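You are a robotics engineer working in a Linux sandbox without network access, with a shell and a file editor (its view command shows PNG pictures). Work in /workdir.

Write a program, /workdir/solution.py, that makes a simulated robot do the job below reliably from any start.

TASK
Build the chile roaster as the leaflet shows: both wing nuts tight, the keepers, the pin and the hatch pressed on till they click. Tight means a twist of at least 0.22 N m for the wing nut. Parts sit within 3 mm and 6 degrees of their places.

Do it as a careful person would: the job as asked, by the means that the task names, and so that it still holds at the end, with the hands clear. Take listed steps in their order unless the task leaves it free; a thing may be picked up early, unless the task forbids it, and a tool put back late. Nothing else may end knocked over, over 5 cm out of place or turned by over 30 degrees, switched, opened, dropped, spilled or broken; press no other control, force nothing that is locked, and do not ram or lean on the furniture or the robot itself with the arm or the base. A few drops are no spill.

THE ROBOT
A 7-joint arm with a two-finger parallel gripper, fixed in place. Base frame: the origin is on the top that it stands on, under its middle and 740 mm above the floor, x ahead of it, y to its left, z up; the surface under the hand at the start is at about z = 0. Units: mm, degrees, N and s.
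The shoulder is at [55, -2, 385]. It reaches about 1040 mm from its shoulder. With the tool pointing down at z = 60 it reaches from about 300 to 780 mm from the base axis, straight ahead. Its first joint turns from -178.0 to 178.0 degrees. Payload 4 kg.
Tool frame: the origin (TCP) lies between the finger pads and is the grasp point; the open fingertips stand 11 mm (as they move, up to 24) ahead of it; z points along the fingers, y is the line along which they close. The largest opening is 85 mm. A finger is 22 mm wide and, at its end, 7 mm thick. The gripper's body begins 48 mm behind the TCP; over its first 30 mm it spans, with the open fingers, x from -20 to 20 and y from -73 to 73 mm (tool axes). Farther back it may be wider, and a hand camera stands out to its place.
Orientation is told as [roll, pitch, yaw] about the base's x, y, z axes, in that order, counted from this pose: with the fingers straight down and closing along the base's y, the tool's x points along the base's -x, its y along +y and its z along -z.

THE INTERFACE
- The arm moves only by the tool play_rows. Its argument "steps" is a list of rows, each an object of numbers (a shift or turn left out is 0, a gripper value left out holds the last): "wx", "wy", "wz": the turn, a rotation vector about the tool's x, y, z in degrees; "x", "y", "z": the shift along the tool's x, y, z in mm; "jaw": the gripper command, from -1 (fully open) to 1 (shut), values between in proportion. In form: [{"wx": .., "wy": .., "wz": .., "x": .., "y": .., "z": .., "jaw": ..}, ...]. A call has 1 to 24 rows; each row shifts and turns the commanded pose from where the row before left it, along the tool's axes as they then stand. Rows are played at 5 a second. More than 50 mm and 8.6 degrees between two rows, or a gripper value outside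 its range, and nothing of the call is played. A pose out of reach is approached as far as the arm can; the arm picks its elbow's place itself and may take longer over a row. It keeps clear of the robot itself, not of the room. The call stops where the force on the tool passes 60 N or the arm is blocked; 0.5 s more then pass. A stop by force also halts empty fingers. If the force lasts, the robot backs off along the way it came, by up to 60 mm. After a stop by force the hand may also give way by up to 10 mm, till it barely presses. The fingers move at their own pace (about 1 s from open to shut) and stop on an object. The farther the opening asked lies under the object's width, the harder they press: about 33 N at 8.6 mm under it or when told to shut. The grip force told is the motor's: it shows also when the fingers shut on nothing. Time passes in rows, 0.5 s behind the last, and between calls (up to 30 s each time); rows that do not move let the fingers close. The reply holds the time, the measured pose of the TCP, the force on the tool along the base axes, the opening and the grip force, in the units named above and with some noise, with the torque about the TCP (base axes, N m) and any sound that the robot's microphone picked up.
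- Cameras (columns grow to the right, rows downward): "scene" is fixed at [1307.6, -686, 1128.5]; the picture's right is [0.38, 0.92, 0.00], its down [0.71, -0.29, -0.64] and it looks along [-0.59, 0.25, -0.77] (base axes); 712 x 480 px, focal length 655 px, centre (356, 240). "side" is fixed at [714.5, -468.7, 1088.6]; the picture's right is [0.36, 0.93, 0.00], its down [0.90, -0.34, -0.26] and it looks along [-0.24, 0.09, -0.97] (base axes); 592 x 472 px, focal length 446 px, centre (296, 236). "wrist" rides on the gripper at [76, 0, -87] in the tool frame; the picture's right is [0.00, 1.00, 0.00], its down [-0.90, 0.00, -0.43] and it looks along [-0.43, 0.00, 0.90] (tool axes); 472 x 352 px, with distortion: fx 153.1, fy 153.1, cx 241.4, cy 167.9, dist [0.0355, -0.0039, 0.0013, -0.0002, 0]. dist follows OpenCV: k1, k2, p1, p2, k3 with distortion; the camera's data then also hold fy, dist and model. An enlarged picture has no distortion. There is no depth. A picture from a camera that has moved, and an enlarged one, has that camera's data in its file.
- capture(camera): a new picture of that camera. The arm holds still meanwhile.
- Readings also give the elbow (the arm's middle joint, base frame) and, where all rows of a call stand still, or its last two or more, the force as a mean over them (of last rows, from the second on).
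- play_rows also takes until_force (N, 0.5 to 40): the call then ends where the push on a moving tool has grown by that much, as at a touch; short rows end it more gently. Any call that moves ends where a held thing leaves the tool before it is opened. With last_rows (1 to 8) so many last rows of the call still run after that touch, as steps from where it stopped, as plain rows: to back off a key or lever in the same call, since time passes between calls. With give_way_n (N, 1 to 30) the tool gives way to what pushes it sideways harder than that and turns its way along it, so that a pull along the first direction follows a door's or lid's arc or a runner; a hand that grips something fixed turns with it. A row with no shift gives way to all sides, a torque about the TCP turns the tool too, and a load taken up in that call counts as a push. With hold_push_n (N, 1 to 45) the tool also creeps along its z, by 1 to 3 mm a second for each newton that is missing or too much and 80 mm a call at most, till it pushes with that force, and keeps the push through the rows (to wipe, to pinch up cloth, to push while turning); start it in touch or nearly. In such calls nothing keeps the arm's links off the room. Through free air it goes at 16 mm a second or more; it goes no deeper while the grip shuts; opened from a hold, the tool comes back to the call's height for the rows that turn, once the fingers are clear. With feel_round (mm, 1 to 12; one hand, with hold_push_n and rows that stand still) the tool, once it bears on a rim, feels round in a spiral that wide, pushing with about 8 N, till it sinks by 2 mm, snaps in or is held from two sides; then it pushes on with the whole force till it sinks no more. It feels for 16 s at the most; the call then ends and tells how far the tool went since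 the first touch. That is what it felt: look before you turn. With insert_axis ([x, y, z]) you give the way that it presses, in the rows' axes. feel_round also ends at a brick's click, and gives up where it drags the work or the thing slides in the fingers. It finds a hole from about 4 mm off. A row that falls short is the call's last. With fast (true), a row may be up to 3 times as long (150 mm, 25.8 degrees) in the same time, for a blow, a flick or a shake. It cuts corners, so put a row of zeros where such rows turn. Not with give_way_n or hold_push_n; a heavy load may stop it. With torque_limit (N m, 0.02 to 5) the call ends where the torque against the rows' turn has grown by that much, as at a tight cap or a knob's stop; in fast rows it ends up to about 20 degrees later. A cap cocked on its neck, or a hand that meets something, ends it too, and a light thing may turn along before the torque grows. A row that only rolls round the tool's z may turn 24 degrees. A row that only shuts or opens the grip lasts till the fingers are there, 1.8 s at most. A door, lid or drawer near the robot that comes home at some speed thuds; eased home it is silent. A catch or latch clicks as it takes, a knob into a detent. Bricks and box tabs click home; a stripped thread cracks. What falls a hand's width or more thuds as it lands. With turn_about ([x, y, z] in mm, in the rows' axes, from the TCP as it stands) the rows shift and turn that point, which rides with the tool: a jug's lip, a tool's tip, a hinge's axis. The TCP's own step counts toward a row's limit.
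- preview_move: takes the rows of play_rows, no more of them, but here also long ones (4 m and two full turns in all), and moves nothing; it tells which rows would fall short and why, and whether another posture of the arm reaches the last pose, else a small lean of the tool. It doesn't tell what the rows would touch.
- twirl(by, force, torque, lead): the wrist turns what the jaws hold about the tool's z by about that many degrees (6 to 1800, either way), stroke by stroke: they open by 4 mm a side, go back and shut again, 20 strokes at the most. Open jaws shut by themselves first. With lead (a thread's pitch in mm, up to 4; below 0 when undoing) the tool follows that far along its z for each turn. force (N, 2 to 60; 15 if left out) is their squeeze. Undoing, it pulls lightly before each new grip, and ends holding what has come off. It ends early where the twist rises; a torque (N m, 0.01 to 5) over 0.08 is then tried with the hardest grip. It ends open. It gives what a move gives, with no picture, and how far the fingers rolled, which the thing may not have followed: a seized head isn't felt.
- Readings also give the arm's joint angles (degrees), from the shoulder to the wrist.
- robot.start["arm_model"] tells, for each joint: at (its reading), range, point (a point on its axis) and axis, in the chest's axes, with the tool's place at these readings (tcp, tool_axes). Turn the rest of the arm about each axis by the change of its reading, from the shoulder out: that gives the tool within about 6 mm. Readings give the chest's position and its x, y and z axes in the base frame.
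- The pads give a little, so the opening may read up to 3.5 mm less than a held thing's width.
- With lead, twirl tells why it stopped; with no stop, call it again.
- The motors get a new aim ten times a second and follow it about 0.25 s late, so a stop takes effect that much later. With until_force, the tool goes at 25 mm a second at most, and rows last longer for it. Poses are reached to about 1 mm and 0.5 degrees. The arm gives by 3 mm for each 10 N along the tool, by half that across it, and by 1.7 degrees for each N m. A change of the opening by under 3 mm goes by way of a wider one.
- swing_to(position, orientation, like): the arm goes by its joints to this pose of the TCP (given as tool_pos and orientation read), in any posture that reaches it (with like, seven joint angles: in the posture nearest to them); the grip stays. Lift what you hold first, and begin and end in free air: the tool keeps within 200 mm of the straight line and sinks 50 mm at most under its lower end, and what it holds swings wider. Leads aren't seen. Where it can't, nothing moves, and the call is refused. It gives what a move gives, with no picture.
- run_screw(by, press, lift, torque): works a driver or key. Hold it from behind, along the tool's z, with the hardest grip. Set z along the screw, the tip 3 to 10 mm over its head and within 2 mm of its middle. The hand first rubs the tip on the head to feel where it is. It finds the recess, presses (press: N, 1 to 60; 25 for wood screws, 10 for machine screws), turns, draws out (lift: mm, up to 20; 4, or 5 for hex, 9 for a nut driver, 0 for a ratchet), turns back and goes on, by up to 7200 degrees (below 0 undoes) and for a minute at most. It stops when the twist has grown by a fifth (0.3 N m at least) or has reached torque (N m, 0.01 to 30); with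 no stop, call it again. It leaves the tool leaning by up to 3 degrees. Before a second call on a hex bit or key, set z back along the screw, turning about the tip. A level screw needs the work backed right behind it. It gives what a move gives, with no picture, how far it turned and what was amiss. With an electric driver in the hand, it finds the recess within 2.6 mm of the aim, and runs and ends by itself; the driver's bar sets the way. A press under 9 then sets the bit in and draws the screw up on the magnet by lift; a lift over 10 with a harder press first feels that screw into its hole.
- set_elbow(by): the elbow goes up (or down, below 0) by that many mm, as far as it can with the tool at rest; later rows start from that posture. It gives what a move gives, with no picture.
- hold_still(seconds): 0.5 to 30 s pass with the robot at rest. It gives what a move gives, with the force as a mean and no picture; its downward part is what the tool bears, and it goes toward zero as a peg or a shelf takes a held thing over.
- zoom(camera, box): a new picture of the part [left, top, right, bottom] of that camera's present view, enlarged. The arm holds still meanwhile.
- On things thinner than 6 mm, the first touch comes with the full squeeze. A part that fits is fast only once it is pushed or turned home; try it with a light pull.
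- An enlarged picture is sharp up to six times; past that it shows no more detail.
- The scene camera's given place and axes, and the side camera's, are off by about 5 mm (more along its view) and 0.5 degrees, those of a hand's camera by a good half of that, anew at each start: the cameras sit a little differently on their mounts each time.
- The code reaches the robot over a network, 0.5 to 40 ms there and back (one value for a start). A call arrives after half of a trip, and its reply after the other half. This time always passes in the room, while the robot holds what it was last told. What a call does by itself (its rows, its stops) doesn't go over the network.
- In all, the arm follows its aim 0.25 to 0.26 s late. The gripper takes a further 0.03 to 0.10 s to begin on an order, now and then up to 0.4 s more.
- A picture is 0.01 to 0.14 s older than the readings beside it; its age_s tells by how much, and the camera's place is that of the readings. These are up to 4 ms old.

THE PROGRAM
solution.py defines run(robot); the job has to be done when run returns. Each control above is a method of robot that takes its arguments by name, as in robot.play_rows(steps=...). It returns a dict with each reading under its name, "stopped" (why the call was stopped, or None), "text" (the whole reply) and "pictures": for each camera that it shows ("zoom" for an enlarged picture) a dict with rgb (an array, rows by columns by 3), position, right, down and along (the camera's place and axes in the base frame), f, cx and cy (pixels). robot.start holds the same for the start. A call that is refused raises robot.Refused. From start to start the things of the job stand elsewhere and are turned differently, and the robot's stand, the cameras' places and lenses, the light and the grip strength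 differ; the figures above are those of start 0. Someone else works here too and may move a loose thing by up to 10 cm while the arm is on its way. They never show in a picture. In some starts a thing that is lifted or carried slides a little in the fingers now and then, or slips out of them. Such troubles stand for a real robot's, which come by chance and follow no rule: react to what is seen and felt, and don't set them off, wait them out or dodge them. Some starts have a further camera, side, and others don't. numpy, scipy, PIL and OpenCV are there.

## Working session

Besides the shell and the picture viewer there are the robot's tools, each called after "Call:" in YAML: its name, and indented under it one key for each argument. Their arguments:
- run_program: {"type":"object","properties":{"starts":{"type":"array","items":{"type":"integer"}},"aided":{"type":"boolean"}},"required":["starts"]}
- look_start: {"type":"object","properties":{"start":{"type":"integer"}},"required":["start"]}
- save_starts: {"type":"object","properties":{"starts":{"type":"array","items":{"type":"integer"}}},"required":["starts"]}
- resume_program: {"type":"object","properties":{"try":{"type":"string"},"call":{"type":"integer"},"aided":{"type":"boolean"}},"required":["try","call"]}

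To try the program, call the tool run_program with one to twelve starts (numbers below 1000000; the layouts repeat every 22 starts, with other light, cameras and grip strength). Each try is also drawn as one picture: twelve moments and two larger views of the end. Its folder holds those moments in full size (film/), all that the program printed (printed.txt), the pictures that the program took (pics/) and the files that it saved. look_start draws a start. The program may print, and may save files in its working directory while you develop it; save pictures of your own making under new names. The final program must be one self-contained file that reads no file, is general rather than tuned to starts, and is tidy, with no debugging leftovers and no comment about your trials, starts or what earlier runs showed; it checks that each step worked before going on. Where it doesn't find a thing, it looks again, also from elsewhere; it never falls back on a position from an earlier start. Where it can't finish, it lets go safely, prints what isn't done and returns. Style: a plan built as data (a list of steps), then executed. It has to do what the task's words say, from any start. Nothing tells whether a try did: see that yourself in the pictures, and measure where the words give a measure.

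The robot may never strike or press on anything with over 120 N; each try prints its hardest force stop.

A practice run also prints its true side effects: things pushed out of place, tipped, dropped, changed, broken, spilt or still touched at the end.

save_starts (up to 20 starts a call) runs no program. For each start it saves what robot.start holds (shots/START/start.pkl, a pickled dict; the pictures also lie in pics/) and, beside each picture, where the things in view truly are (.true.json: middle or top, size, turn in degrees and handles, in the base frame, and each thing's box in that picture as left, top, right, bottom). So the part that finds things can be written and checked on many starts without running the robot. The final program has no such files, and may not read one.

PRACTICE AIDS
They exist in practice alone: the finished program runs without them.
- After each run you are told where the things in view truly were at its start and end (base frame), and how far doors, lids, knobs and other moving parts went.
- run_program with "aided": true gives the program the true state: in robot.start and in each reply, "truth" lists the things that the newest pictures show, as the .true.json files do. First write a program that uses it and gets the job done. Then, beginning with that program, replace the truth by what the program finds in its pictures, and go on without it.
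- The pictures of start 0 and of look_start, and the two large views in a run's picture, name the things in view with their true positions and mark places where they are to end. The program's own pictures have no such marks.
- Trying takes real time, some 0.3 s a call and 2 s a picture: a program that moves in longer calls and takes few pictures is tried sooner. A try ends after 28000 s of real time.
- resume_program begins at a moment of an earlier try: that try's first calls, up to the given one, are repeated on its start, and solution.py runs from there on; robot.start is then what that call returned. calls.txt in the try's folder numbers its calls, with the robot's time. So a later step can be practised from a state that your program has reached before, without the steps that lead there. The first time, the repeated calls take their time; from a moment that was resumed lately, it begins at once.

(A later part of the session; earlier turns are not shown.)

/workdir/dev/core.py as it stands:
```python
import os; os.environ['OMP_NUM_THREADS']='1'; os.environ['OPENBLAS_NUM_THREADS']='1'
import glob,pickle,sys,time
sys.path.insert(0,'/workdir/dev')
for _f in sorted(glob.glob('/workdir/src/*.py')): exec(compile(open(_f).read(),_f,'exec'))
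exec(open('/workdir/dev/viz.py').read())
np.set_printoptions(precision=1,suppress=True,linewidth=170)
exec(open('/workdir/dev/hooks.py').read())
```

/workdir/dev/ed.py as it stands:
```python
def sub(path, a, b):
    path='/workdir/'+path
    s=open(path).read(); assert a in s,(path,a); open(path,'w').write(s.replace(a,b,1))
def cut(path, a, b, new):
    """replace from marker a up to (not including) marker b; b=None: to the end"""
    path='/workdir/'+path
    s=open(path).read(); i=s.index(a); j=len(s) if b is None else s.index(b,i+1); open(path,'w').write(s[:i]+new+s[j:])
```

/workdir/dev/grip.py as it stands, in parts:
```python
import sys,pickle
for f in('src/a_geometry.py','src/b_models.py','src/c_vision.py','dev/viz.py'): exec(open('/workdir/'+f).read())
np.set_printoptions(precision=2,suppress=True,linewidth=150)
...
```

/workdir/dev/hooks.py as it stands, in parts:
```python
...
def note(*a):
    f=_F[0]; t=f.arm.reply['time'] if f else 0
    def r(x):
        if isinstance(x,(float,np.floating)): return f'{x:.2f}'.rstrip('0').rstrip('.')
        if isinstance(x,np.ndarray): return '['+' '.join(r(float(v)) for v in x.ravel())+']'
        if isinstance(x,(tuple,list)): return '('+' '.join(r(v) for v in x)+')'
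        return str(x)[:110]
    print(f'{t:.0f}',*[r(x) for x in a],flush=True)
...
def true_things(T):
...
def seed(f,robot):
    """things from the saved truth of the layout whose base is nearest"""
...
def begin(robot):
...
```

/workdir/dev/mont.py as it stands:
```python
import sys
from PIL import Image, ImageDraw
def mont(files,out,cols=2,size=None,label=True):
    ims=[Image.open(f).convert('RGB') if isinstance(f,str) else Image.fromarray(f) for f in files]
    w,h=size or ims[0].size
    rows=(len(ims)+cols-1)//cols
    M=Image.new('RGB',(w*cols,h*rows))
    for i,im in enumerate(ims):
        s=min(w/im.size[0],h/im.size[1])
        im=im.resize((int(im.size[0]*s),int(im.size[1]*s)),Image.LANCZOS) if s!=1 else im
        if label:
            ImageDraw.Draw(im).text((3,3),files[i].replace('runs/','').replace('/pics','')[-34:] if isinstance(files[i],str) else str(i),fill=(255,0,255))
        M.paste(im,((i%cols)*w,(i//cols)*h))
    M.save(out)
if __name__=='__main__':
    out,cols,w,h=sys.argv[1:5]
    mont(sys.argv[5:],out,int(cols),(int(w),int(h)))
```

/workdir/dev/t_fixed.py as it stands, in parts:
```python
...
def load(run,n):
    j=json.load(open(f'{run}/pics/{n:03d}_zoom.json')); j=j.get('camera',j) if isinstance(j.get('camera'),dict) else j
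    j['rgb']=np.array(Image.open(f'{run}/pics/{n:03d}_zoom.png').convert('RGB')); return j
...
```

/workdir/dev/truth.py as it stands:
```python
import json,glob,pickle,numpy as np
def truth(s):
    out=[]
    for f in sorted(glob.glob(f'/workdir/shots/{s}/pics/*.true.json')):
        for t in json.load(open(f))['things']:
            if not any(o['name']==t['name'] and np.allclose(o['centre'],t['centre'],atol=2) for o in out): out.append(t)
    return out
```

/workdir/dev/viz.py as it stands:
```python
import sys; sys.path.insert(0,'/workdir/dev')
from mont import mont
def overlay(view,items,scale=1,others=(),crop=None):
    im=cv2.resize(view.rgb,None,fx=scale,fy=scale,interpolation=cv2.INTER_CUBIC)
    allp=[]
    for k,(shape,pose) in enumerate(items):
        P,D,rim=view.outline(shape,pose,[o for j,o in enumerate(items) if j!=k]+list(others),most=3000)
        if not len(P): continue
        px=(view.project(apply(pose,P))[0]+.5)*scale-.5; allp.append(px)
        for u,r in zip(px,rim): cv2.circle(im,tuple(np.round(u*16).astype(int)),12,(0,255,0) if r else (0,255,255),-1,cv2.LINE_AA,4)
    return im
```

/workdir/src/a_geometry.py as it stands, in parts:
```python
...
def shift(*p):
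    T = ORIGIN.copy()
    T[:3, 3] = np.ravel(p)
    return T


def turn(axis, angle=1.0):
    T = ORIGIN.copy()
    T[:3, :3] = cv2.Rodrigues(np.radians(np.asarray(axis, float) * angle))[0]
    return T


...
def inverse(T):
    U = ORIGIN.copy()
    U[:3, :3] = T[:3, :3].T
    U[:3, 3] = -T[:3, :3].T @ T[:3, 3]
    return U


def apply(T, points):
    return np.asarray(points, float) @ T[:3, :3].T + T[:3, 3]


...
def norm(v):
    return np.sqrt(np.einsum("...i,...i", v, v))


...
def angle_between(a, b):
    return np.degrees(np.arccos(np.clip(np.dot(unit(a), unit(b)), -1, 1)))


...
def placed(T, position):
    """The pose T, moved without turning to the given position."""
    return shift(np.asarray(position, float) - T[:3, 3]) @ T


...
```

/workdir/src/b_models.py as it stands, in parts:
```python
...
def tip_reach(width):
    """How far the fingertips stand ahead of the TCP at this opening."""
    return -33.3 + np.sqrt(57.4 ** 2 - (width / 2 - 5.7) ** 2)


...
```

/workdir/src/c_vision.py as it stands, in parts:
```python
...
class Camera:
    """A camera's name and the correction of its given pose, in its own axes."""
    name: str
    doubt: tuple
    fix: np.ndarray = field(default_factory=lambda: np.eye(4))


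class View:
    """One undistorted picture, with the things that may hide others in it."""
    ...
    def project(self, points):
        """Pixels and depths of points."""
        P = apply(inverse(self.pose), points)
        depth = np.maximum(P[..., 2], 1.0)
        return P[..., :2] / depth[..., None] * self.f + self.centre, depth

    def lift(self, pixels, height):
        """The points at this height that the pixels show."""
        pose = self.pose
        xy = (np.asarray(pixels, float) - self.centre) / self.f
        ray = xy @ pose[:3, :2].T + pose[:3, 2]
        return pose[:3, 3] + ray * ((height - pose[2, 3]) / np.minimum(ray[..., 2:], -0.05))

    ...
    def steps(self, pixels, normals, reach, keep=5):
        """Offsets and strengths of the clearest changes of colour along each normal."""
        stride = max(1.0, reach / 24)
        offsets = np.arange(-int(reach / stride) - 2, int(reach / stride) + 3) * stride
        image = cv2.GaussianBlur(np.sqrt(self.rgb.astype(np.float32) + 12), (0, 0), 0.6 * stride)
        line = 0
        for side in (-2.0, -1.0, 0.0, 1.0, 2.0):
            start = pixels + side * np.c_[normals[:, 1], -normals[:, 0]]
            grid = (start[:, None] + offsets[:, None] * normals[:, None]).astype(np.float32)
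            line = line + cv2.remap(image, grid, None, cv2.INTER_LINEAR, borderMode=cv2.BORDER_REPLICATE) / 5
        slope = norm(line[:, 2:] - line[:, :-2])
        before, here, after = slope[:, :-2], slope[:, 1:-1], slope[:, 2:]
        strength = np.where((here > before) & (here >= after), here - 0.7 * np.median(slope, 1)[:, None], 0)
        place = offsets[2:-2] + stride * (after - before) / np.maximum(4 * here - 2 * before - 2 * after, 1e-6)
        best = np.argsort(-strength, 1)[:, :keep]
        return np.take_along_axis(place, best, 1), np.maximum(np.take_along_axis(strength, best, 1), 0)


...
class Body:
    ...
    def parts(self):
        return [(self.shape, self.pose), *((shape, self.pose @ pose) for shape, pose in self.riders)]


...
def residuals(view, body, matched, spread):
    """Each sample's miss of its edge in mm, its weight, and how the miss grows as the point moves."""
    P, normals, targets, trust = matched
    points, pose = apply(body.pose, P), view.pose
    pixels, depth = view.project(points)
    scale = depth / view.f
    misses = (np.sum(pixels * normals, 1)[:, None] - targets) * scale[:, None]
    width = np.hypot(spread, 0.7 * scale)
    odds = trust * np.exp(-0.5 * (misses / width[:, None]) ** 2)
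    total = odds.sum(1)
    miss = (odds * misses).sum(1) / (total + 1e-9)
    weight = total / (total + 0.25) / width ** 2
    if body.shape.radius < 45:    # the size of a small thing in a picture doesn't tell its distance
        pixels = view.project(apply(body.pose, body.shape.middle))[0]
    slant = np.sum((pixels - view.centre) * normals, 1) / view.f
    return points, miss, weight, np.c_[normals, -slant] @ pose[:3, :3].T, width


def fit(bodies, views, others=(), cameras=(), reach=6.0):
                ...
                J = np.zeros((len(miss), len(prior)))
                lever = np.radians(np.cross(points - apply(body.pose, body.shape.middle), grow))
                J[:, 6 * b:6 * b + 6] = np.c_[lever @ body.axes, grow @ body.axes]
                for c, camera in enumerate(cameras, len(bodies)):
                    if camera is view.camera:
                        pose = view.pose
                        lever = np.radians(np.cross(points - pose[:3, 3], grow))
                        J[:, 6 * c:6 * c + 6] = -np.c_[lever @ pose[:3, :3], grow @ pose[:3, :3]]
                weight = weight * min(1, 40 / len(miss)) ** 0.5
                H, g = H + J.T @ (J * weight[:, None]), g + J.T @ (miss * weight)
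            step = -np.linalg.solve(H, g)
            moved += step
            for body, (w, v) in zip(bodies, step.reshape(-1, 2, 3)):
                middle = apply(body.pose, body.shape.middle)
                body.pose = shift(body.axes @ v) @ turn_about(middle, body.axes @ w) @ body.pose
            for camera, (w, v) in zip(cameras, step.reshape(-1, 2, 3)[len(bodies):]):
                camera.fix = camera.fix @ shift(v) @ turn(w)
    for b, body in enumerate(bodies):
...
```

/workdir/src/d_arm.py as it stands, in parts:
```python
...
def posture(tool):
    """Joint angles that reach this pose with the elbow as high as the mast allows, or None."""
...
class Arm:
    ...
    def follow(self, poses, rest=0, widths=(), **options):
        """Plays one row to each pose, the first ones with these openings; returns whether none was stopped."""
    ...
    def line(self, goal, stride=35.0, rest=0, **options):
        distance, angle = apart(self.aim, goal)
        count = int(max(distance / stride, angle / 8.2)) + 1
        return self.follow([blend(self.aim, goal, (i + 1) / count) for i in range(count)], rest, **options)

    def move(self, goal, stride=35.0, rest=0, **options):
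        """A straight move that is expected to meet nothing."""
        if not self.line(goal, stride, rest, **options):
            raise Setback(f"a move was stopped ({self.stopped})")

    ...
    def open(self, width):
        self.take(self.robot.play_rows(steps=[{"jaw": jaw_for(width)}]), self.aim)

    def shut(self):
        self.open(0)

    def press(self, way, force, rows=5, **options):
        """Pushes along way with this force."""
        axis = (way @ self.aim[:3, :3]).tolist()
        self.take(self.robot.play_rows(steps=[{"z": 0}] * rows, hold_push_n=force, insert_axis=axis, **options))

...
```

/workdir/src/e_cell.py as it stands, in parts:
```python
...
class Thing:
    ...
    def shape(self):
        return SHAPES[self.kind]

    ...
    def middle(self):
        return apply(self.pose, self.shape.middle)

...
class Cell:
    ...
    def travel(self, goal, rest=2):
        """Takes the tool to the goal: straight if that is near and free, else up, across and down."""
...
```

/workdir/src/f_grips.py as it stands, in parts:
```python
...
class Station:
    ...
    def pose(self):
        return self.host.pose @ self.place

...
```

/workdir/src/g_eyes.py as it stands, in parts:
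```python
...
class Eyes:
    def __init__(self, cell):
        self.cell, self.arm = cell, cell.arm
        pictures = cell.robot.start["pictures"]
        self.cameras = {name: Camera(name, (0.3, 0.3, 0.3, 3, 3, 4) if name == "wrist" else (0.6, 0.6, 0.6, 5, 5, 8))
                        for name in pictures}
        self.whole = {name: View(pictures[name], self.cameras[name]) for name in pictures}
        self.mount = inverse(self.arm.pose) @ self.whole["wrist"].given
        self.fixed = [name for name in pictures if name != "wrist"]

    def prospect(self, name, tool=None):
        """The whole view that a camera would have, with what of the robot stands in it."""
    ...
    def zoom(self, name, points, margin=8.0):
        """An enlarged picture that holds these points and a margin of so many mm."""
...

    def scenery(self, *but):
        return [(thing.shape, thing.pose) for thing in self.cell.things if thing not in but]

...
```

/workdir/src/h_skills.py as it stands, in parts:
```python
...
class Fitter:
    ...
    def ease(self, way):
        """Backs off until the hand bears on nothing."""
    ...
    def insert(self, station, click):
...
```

```bash
cd /workdir; grep -n " 24[5-7]\.[0-9] s" runs/029_start18/calls.txt; cat > solution.py <<'E'
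exec(open('/workdir/dev/core.py').read())
KNOWN=('time','tool_pos','orientation','ft_force','mean force','wrist_torque','width','finger_force','joint angles','elbow','joints allow','chest')
def odd(arm): return [l for l in arm.reply['text'].splitlines() if not l.startswith(KNOWN)]
def run(robot):
    f=begin(robot); cell,arm,eyes=f.cell,f.arm,f.eyes
    arm.move(shift(0,0,20)@arm.aim); arm.shut()
    for name in ('right keeper','left keeper'):
        k=f.parts[name]
        opts=[k.pose@turn(Z,a)@shift(0,0,17)@DOWN@shift(0,0,-tip_reach(0)) for a in (0,180)]
        tool=min([t for t in opts if posture(t) is not None],key=lambda t:abs(posture(t)[6]))
        cell.travel(shift(0,0,12)@tool)
        arm.line(shift(0,0,-3)@tool,2,until_force=3); note('touch',(inverse(tool)@arm.pose)[:3,3],arm.force,odd(arm))
        for i in range(16):
            arm.follow([shift(0,0,-1)@arm.aim],rest=2); note(i,(inverse(tool)@arm.pose)[:3,3],arm.force,odd(arm))
            if arm.force[2]>45: break
        arm.move(shift(0,0,45)@arm.aim,5)
    print(list(arm.reply))
E
```

```text
168:168 246.2 s play_rows
169:169 246.3 s zoom
170:170 246.3 s zoom
```

Call:
resume_program:
  try: "029_start18"
  call: 168

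```text
start 18: the program ran to its end; ended at 313 s after 43 calls; force stops 0; side effects: none; picture: runs/030_start18/film.png
truly, at the start (base frame, mm): roaster base middle [479.0, 406.0, 19.0], turned -180.0 degrees; roaster upright middle [218.0, 484.0, 56.0], turned 119.0 degrees; roaster upright middle [732.0, 502.0, 56.0], turned -5.0 degrees; flame spreader middle [742.0, 358.0, 8.0], turned 174.0 degrees; mesh drum middle [113.0, 281.0, 46.0], turned 172.0 degrees; crank middle [216.0, 568.0, 35.0], turned 17.0 degrees; wing nut middle [318.0, 508.0, 11.0], turned 15.0 degrees; axle keeper middle [488.0, 553.0, 9.0], turned -102.0 degrees; wing nut middle [313.0, 281.0, 11.0], turned 18.0 degrees; axle keeper middle [426.0, 251.0, 9.0], turned -110.0 degrees; drum hatch middle [756.0, 127.0, 15.0], turned 117.0 degrees; linch pin middle [40.0, 462.0, 19.0], turned 93.0 degrees; chile roaster leaflet middle [402.0, 59.0, 133.0], turned 169.0 degrees
truly, at the end (base frame, mm): roaster base middle [479.0, 406.0, 19.0], turned -180.0 degrees; roaster upright middle [597.0, 406.0, 70.0], turned 0.0 degrees; roaster upright middle [362.0, 406.0, 70.0], turned -180.0 degrees; flame spreader middle [479.0, 406.0, 22.0], turned 180.0 degrees; mesh drum middle [462.0, 406.0, 110.0], turned -180.0 degrees; crank middle [216.0, 568.0, 35.0], turned 17.0 degrees; wing nut middle [318.0, 508.0, 11.0], turned 15.0 degrees; axle keeper middle [572.0, 406.0, 129.0], turned -180.0 degrees; wing nut middle [313.0, 281.0, 11.0], turned 18.0 degrees; axle keeper middle [387.0, 406.0, 129.0], turned -179.0 degrees; drum hatch middle [756.0, 127.0, 15.0], turned 117.0 degrees; linch pin middle [40.0, 462.0, 19.0], turned 93.0 degrees; chile roaster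 leaflet middle [402.0, 59.0, 133.0], turned 169.0 degrees
246 RESUMED before crank
263 touch [-0.09 0.29 -0.35] [0 -0.7 0.9] (stopped in row 8: the force on the tool changed by as much as was asked; the commanded pose now lies on the ro)
264 0 [-0.09 0.19 -0.25] [-0.48 -0.73 2.18] ()
265 1 [-0.09 0.19 -0.25] [-0.02 -0.75 2.62] ()
266 2 [0.11 0.1 -0.25] [-0.53 -1.44 5.84] ()
267 3 [0.31 -0 -0.25] [-1.28 -1.99 7.66] ()
268 4 [0.41 0 -0.25] [-1.78 -2.51 9.92] ()
269 5 [0.41 -0.1 -0.25] [-2.23 -2.94 11.84] ()
271 6 [0.41 -0.1 -0.25] [-2.25 -3.42 13.57] ()
272 7 [0.41 -0.1 -0.25] [-2.6 -3.83 13.64] ()
273 8 [0.62 -0.5 -0.15] [-3.02 -4.14 16.55] ()
274 9 [0.62 -0.4 -0.15] [-2.64 -3.81 18.44] ()
275 10 [0.62 -0.4 -0.15] [-3.08 -4.18 20.18] ()
276 11 [0.62 -0.4 -0.15] [-3.28 -5.18 22.03] ()
277 12 [0.62 -0.4 -0.15] [-2.91 -4.66 22.07] ()
279 13 [0.72 -0.49 -0.15] [-3.43 -5.57 23.64] ()
280 14 [1.02 -0.49 -0.15] [-4.12 -6.72 27.15] ()
281 15 [1.12 -0.49 -0.15] [-4.21 -6.61 27.22] ()
292 touch [0.38 -0.65 -0.1] [0.3 -0.8 1] (stopped in row 8: the force on the tool changed by as much as was asked; the commanded pose now lies on the ro)
293 0 [-0.64 0.03 -0.1] [0.21 0.75 1.81] ()
294 1 [-0.13 -0.16 -0.1] [0.47 0.18 4.15] ()
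295 2 [-0.13 -0.16 -0.1] [0.35 0.12 3.85] ()
296 3 [0.37 -0.15 -0.1] [-0.11 0.29 4.86] ()
298 4 [0.27 -0.15 -0.1] [-0.32 0.48 6.62] ()
299 5 [0.37 -0.15 -0.2] [-1.83 -0.79 7.98] ()
300 6 [0.37 -0.15 -0.2] [-0.8 -0.44 8.98] ()
301 7 [0.37 -0.15 -0.2] [-1.88 -0.88 10.55] ()
302 8 [0.37 -0.15 -0.1] [-1.85 -2.35 13.4] ()
303 9 [0.37 -0.25 -0.1] [-2.38 -2.9 14.82] ()
304 10 [0.37 -0.25 -0.1] [-3.21 -3.42 15.98] ()
306 11 [0.37 -0.25 -0.1] [-3.76 -3.77 17.35] ()
307 12 [0.37 -0.25 -0.1] [-3.96 -4.24 18.76] ()
308 13 [0.37 -0.25 -0.1] [-4.98 -4.94 20.36] ()
309 14 [0.37 -0.35 -0.1] [-5.37 -5.13 21.97] ()
310 15 [0.47 -0.25 -0.1] [-6.09 -4.86 22.91] ()
['stopped', 'text', 'time', 'tool_pos', 'orientation', 'ft_force', 'wrist_torque', 'width', 'finger_force', 'joint angles', 'elbow', "joints allow a turn about the tool's z of", 'chest position', 'chest axes', 'pictures']
```

```bash
cd /workdir; cat > solution.py <<'E'
exec(open('/workdir/dev/core.py').read())
KNOWN=('time','tool_pos','orientation','ft_force','mean force','wrist_torque','width','finger_force','joint angles','elbow','joints allow','chest')
def odd(arm): return [l for l in arm.reply['text'].splitlines() if not l.startswith(KNOWN)]
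def run(robot):
    f=begin(robot); cell,arm,eyes=f.cell,f.arm,f.eyes
    k=f.parts['right keeper']; tool=k.pose@f.grip.pose
    if angle_between(tool[:3,0],arm.pose[:3,0])>90: tool=tool@turn(Z,180)
    def pull():
        arm.open(62); cell.travel(tool); arm.shut(); note('grip',arm.width,arm.force)
        for i in range(4):
            arm.follow([shift(0,0,1.2)@arm.aim],rest=2); note('pull',(inverse(tool)@arm.pose)[:3,3],arm.force,odd(arm))
        arm.move(tool,2,rest=1); arm.open(62); arm.move(shift(0,0,40)@arm.aim)
    pull()
    arm.shut(); top=placed(tool,apply(k.pose,(0,0,17+tip_reach(0))))
    cell.travel(shift(0,0,10)@top)
    arm.line(shift(0,0,-3)@top,2,until_force=3); note('touch',(inverse(top)@arm.pose)[:3,3],arm.force,odd(arm))
    for F in (20,30,37,45):
        arm.press(-Z,F); note(F,(inverse(top)@arm.pose)[:3,3],arm.force,odd(arm))
    f.ease(-Z); note('eased',arm.force)
    arm.move(shift(0,0,30)@arm.aim,5)
    pull()
E
```

```text
(no output)
```

Call:
resume_program:
  try: "029_start18"
  call: 168

```text
start 18: the program ran to its end; ended at 292 s after 36 calls; force stops 0; side effects: none; picture: runs/031_start18/film.png
truly, at the start (base frame, mm): roaster base middle [479.0, 406.0, 19.0], turned -180.0 degrees; roaster upright middle [218.0, 484.0, 56.0], turned 119.0 degrees; roaster upright middle [732.0, 502.0, 56.0], turned -5.0 degrees; flame spreader middle [742.0, 358.0, 8.0], turned 174.0 degrees; mesh drum middle [113.0, 281.0, 46.0], turned 172.0 degrees; crank middle [216.0, 568.0, 35.0], turned 17.0 degrees; wing nut middle [318.0, 508.0, 11.0], turned 15.0 degrees; axle keeper middle [488.0, 553.0, 9.0], turned -102.0 degrees; wing nut middle [313.0, 281.0, 11.0], turned 18.0 degrees; axle keeper middle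 [426.0, 251.0, 9.0], turned -110.0 degrees; drum hatch middle [756.0, 127.0, 15.0], turned 117.0 degrees; linch pin middle [40.0, 462.0, 19.0], turned 93.0 degrees; chile roaster leaflet middle [402.0, 59.0, 133.0], turned 169.0 degrees
truly, at the end (base frame, mm): roaster base middle [479.0, 406.0, 19.0], turned -180.0 degrees; roaster upright middle [597.0, 406.0, 70.0], turned 0.0 degrees; roaster upright middle [361.0, 405.0, 70.0], turned -180.0 degrees; flame spreader middle [479.0, 405.0, 22.0], turned 180.0 degrees; mesh drum middle [461.0, 405.0, 110.0], turned -180.0 degrees; crank middle [216.0, 568.0, 35.0], turned 17.0 degrees; wing nut middle [318.0, 508.0, 11.0], turned 15.0 degrees; axle keeper middle [571.0, 406.0, 129.0], turned -180.0 degrees; wing nut middle [313.0, 281.0, 11.0], turned 18.0 degrees; axle keeper middle [385.0, 405.0, 130.0], turned -179.0 degrees; drum hatch middle [756.0, 127.0, 15.0], turned 117.0 degrees; linch pin middle [40.0, 462.0, 19.0], turned 93.0 degrees; crank holder middle [95.0, 440.0, 46.0], turned 180.0 degrees; chile roaster leaflet middle [402.0, 59.0, 133.0], turned 169.0 degrees
246 RESUMED before crank
253 grip 44 [0.14 0.32 -0.08]
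254 pull [1.32 0 -0.04] [-0.52 0.98 -2.05] ()
255 pull [0.61 -0.01 -1.94] [-0.21 -0.12 -0.45] (heard: pop)
256 pull [0.51 0.19 -2.84] [-0.12 -0.17 -1.2] ()
257 pull [0.61 0.1 -4.04] [0 0.21 -0.69] ()
266 touch [0.59 -0.49 -0.55] [-0.2 -0.5 0.2] (heard: snap stopped in row 7: the force on the tool changed by as much as was asked; the commanded pose now lies on the ro)
267 20 [-0.21 0.2 -0.05] [-2.25 -3.84 16.63] ()
269 30 [-1.32 0.49 -0.15] [-4.17 -6.99 28.47] ()
270 37 [-1.93 0.98 -0.25] [-4.28 -8.79 35.78] ()
272 45 [-3.33 1.36 -0.04] [-4.49 -10.56 43.68] ()
278 eased [1.8 0 4.5]
284 grip 44.2 [0.47 1.78 1.18]
286 pull [0.03 -0.52 1.96] [1.09 2.42 0.13] ()
287 pull [0.53 -0.91 0.16] [0.94 1.22 -0.5] (heard: pop)
288 pull [0.83 -1.11 -0.94] [1.11 0.82 -1.27] ()
289 pull [1.33 -1.4 -2.05] [1.08 1.08 -1.49] ()
```

```bash
cd /workdir
python dev/mont.py pics/m.png 1 1416 352 runs/029_start18/fit039.jpg runs/029_start18/fit040.jpg runs/029_start18/fit042.jpg
```

```text
(no output)
```

View /workdir/pics/m.png

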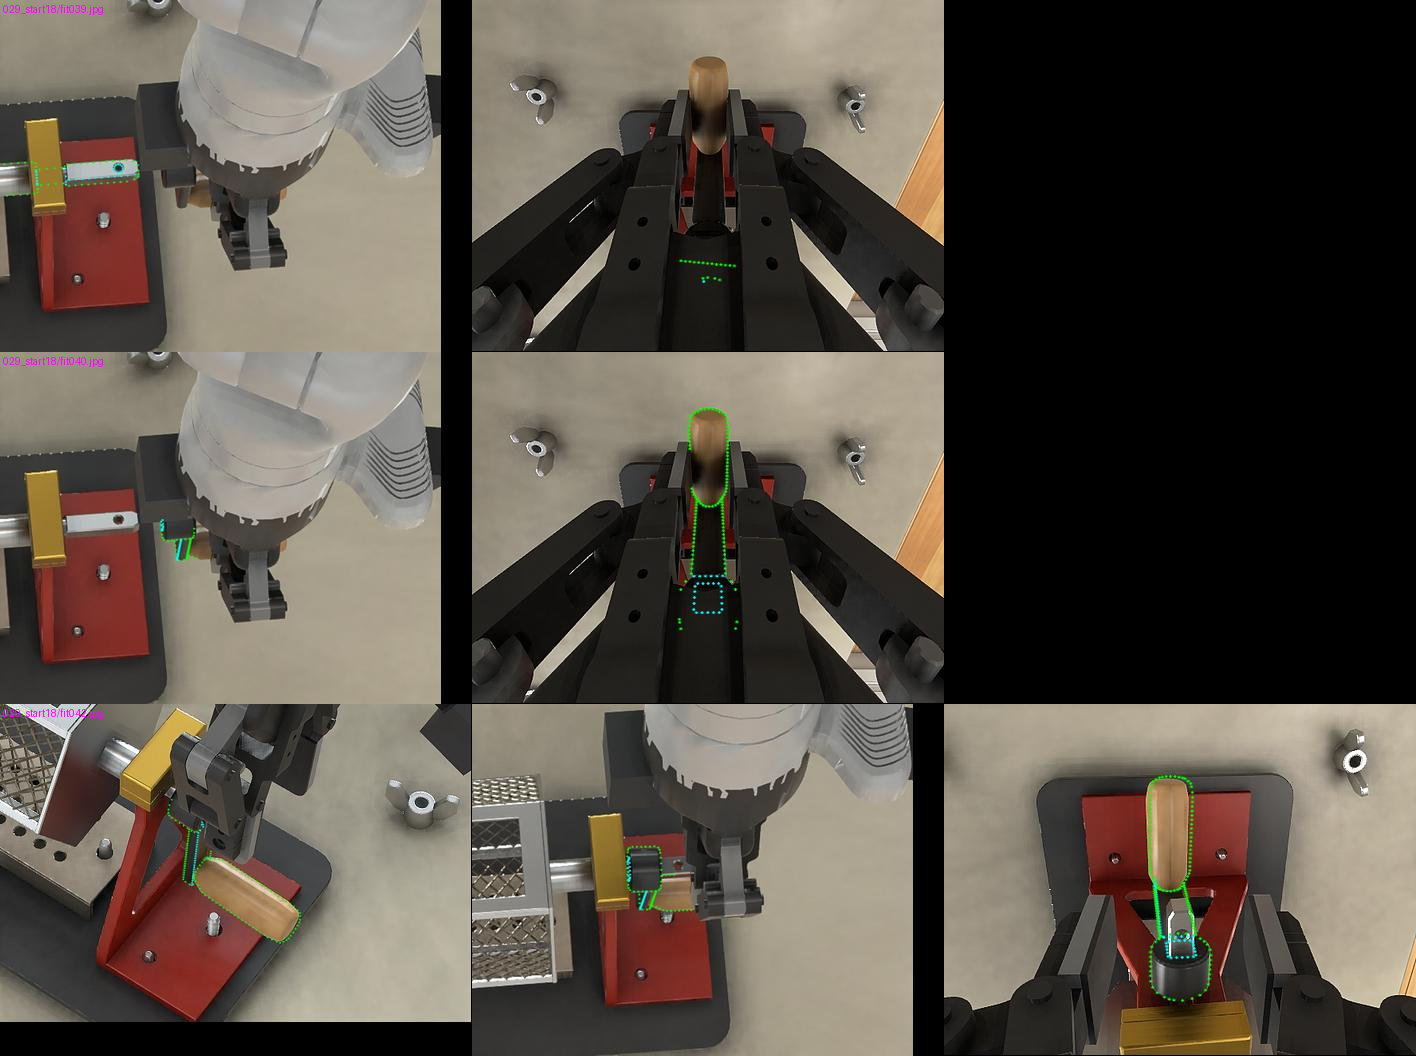

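```bash
cd /workdir; for n in 006 008 011 012 013; do cat runs/029_start6/pics/${n}_zoom.json | tr -d ' \n' | cut -c1-520; echo; done; cat runs/029_start6/pics/000_scene.json | tr -d ' \n'; echo; cat > /tmp/a.py <<'E'
exec(open('/workdir/dev/core.py').read())
from truth import truth
for s in range(20):
    d=pickle.load(open(f'/workdir/shots/{s}/start.pkl','rb')); P=d['pictures']; T=true_things(truth(s)); b=[t for t in T if t.kind=='base'][0]
    v=View(P['scene'],Camera('scene',(1,)*6)); c=v.lift(v.centre,0)
    px=np.array([v.project(t.middle)[0] for t in T if t.kind!='leaflet'])
    m=np.array([t.middle[:2] for t in T if t.kind!='leaflet']); loc=apply(inverse(b.pose),np.c_[m,0*m[:,0]])
    print(s,list(P),'tool',np.array(d['tool_pos']),'cam',v.pose[:3,3].round(),v.size,round(v.f),'aim-base',(c-b.pose[:3,3])[:2].round(),'px',px.min(0).round(),px.max(0).round(),'loc',np.abs(loc).max(0)[:2].round())
E
python /tmp/a.py
```

```text
{"position":[378.6,447.4,310.2],"right":[0.4237,0.9057,-0.0014],"down":[0.8181,-0.382,0.4297],"along":[0.3888,-0.1833,-0.9029],"f":304.6,"cx":253.4,"cy":251.5,"age_s":0.033}

{"position":[461.0,402.6,285.9],"right":[0.7035,-0.7107,-0.0],"down":[-0.7076,-0.7004,0.0932],"along":[-0.0663,-0.0655,-0.9956],"f":275.2,"cx":233.1,"cy":215.3,"age_s":0.023}

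{"position":[506.6,319.9,310.7],"right":[-0.907,-0.4212,-0.0022],"down":[-0.3814,0.819,0.4286],"along":[-0.1787,0.3895,-0.9034],"f":404.4,"cx":234.3,"cy":253.0,"age_s":0.045}

{"position":[939.9,702.2,897.0],"right":[-0.4796,0.8775,0.0],"down":[0.7138,0.3902,-0.5815],"along":[-0.5103,-0.2789,-0.8135],"f":1492.0,"cx":414.5,"cy":136.1,"age_s":0.036}

{"position":[243.6,442.9,1129.9],"right":[0.0231,-0.9997,0.0],"down":[-0.9917,-0.0229,-0.1267],"along":[0.1267,0.0029,-0.9919],"f":1483.0,"cx":242.8,"cy":335.7,"age_s":0.018}

{"position":[939.9,702.2,897.0],"right":[-0.4796,0.8775,0.0],"down":[0.7138,0.3902,-0.5815],"along":[-0.5103,-0.2789,-0.8135],"f":624.8,"cx":356.0,"cy":240.0,"age_s":0.027}
0 ['scene', 'wrist', 'side'] tool [ 253.2 -466.1  275.5] cam [1308. -686. 1128.] [712 480] 655 aim-base [-21. -41.] px [289. 153.] [499. 419.] loc [437. 196.]
1 ['scene', 'wrist', 'side'] tool [386.6 268.3 304.2] cam [-76. 874. 883.] [712 480] 545 aim-base [-11. 159.] px [273. 136.] [559. 409.] loc [472. 290.]
2 ['scene', 'wrist', 'side'] tool [542.8  30.2 289.9] cam [-309.  850. 1225.] [712 480] 647 aim-base [16. 24.] px [303. 114.] [498. 417.] loc [421. 226.]
3 ['scene', 'wrist', 'side'] tool [186.  513.7 244.7] cam [1166.  905. 1116.] [712 480] 659 aim-base [ -28. -126.] px [185. 162.] [539. 352.] loc [416. 266.]
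4 ['scene', 'wrist', 'side'] tool [ 517.1 -166.7  352.1] cam [-81. 813. 634.] [712 480] 480 aim-base [ 67. -77.] px [253. 181.] [517. 426.] loc [402. 201.]
5 ['scene', 'wrist', 'side'] tool [303.7 337.  325.3] cam [897. 842. 828.] [712 480] 648 aim-base [ -4. -50.] px [181. 118.] [576. 397.] loc [409. 150.]
6 ['scene', 'wrist', 'side'] tool [514.9 173.6 252.6] cam [940. 702. 897.] [712 480] 625 aim-base [-89. -11.] px [159. 110.] [514. 417.] loc [504. 177.]
7 ['scene', 'wrist', 'side'] tool [ 530.5 -117.9  327.8] cam [297. 534. 917.] [712 480] 477 aim-base [88.  5.] px [317. 150.] [503. 411.] loc [366. 181.]
8 ['scene', 'wrist', 'side'] tool [478.6 255.1 336.4] cam [-230.  414.  785.] [712 480] 462 aim-base [22. 81.] px [314. 153.] [483. 427.] loc [412. 174.]
9 ['scene', 'wrist', 'side'] tool [ 86.9 482.9 253.5] cam [ 517. 1165.  709.] [712 480] 561 aim-base [24. -3.] px [247. 109.] [477. 418.] loc [427. 158.]
10 ['scene', 'wrist', 'side'] tool [194.  416.7 351.5] cam [817. 826. 924.] [712 480] 659 aim-base [-43. -17.] px [138. 123.] [544. 403.] loc [474. 165.]
11 ['scene', 'wrist', 'side'] tool [423.  342.  278.2] cam [1398.  974.  814.] [712 480] 659 aim-base [-178.  -83.] px [166. 197.] [466. 363.] loc [440. 172.]
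12 ['scene', 'wrist', 'side'] tool [154.4 441.3 335.1] cam [1394. 1001.  825.] [712 480] 659 aim-base [-186.  -68.] px [184. 200.] [448. 358.] loc [378. 192.]
13 ['scene', 'wrist', 'side'] tool [503.4 222.  319.2] cam [606. 880. 693.] [712 480] 655 aim-base [ 17. -64.] px [227. 159.] [564. 404.] loc [424. 189.]
14 ['scene', 'wrist', 'side'] tool [406.2 361.1 260.6] cam [-224.  785.  818.] [712 480] 541 aim-base [ 62. -14.] px [296. 158.] [512. 425.] loc [430. 156.]
15 ['scene', 'wrist', 'side'] tool [492.4 -59.  324.3] cam [997. 674. 878.] [712 480] 570 aim-base [-101.   59.] px [147. 147.] [539. 412.] loc [472. 286.]
16 ['scene', 'wrist', 'side'] tool [378.4 350.2 254.5] cam [1096.  867.  612.] [712 480] 588 aim-base [-102.  -11.] px [180. 154.] [481. 402.] loc [463. 144.]
17 ['scene', 'wrist', 'side'] tool [ 49.8 456.8 350.5] cam [-167. 1158. 1126.] [712 480] 659 aim-base [-16.  98.] px [252. 143.] [532. 379.] loc [500. 261.]
18 ['scene', 'wrist', 'side'] tool [455.4  77.5 352. ] cam [ 59. 916. 973.] [712 480] 597 aim-base [  25. -102.] px [202. 137.] [540. 427.] loc [439. 279.]
19 ['scene', 'wrist', 'side'] tool [306.6 448.7 253.4] cam [1147.  546.  671.] [712 480] 608 aim-base [-66.  46.] px [184. 121.] [440. 419.] loc [416. 166.]
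```

```bash
cd /workdir; python - <<'E'
import sys; sys.path.insert(0,'/workdir/dev')
from ed import *
sub('src/g_eyes.py','''    def scenery(self, *but):''','''    def mosaic(self, name, corner=(0, 0), count=3):
        """A threefold enlarged picture of count by count thirds of the view, from this corner on."""
        whole = self.prospect(name)
        third = whole.size // 3
        picture = {"rgb": np.zeros((*3 * count * third[::-1], 3), np.uint8), "f": 3 * whole.f}
        picture["cx"], picture["cy"] = centre = 3 * (whole.centre + 0.5 - corner)
        for tile in itertools.product(range(count), repeat=2):
            low = corner + third * tile
            part = self.cell.robot.zoom(camera=name, box=np.r_[low, low + third].tolist())["pictures"]["zoom"]
            scale, (u, v), (w, h) = picture["f"] / part["f"], 3 * third * tile, 3 * third
            to = np.c_[scale * np.eye(2), centre - 0.5 - (u, v) - scale * (np.array([part["cx"], part["cy"]]) - 0.5)]
            picture["rgb"][v:v + h, u:u + w] = cv2.warpAffine(part["rgb"], to, (int(w), int(h)), borderMode=cv2.BORDER_REPLICATE)
        self.last = {**part, **picture}
        return View({**part, **picture}, self.cameras[name], whole.blockers)

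    def scenery(self, *but):''')
sub('src/c_vision.py','''        image = cv2.GaussianBlur(np.sqrt(self.rgb.astype(np.float32) + 12), (0, 0), 0.6 * stride)
        line = 0
        for side in (-2.0, -1.0, 0.0, 1.0, 2.0):
            start = pixels + side''','''        low, high = np.maximum([pixels.min(0) - reach - 8, pixels.max(0) + reach + 8], 0).astype(int)
        image = np.sqrt(self.rgb[low[1]:high[1], low[0]:high[0]].astype(np.float32) + 12)
        image, line = cv2.GaussianBlur(image, (0, 0), 0.6 * stride), 0
        for side in (-2.0, -1.0, 0.0, 1.0, 2.0):
            start = pixels - low + side''')
sub('src/c_vision.py','''                weight = weight * min(1, 40 / len(miss)) ** 0.5
''','''                weight = weight * min(1, 40 / len(miss)) ** 0.5 * min(1, stage / 8) * view.camera.trust
''')
sub('src/c_vision.py','''    if body.shape.radius < 45:    # the size of a small thing in a picture doesn't tell its distance
        pixels = view.project(apply(body.pose, body.shape.middle))[0]
''','')
sub('src/c_vision.py','''    """A camera's name and the correction of its given pose, in its own axes."""
    name: str
    doubt: tuple
''','''    """How far a camera's given pose may be off, the weight of its pictures, and its correction in its own axes."""
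    doubt: tuple
    trust: float = 1.0
''')
sub('src/g_eyes.py','''        self.cameras = {name: Camera(name, (0.3, 0.3, 0.3, 3, 3, 4) if name == "wrist" else (0.6, 0.6, 0.6, 5, 5, 8))
                        for name in pictures}''','''        self.cameras = {name: Camera((0.3, 0.3, 0.3, 3, 3, 4)) if name == "wrist" else Camera((0.6, 0.6, 0.6, 5, 5, 10), 0.35)
                        for name in pictures}''')
E
cat > solution.py <<'E'
exec(open('/workdir/dev/core.py').read())
def run(robot):
    f=begin(robot); cell,arm,eyes=f.cell,f.arm,f.eyes
    seed(f,robot); out=[]
    def keep(name):
        p=dict(eyes.last); p['rgb']=cv2.imencode('.png',p['rgb'])[1]; out.append((name,p,arm.pose,arm.joints,arm.width))
    for n in eyes.fixed: eyes.mosaic(n); keep(n)
    base=cell.one('base')
    arm.move(placed(arm.pose,(*arm.pose[:2,3],max(arm.pose[2,3],340))))
    for x in (-320,0,320):
        p=apply(base.pose,(x,0,0))-SHOULDER*(1,1,0); r=norm(p); p=p*np.clip(r,330,650)/r+SHOULDER*(1,1,0)+340*Z
        o=[placed(base.pose@turn(Z,a)@DOWN,p) for a in (0,180)]; o=[t for t in o if posture(t) is not None]
        if not o: continue
        try: cell.travel(min(o,key=lambda t:abs(posture(t)[6])))
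        except Setback as e: note(e); continue
        eyes.mosaic('wrist',(84,0),2); keep('wrist')
    pickle.dump(dict(views=out,layout=f.layout),open('survey.pkl','wb'))
E
```

```text
(no output)
```

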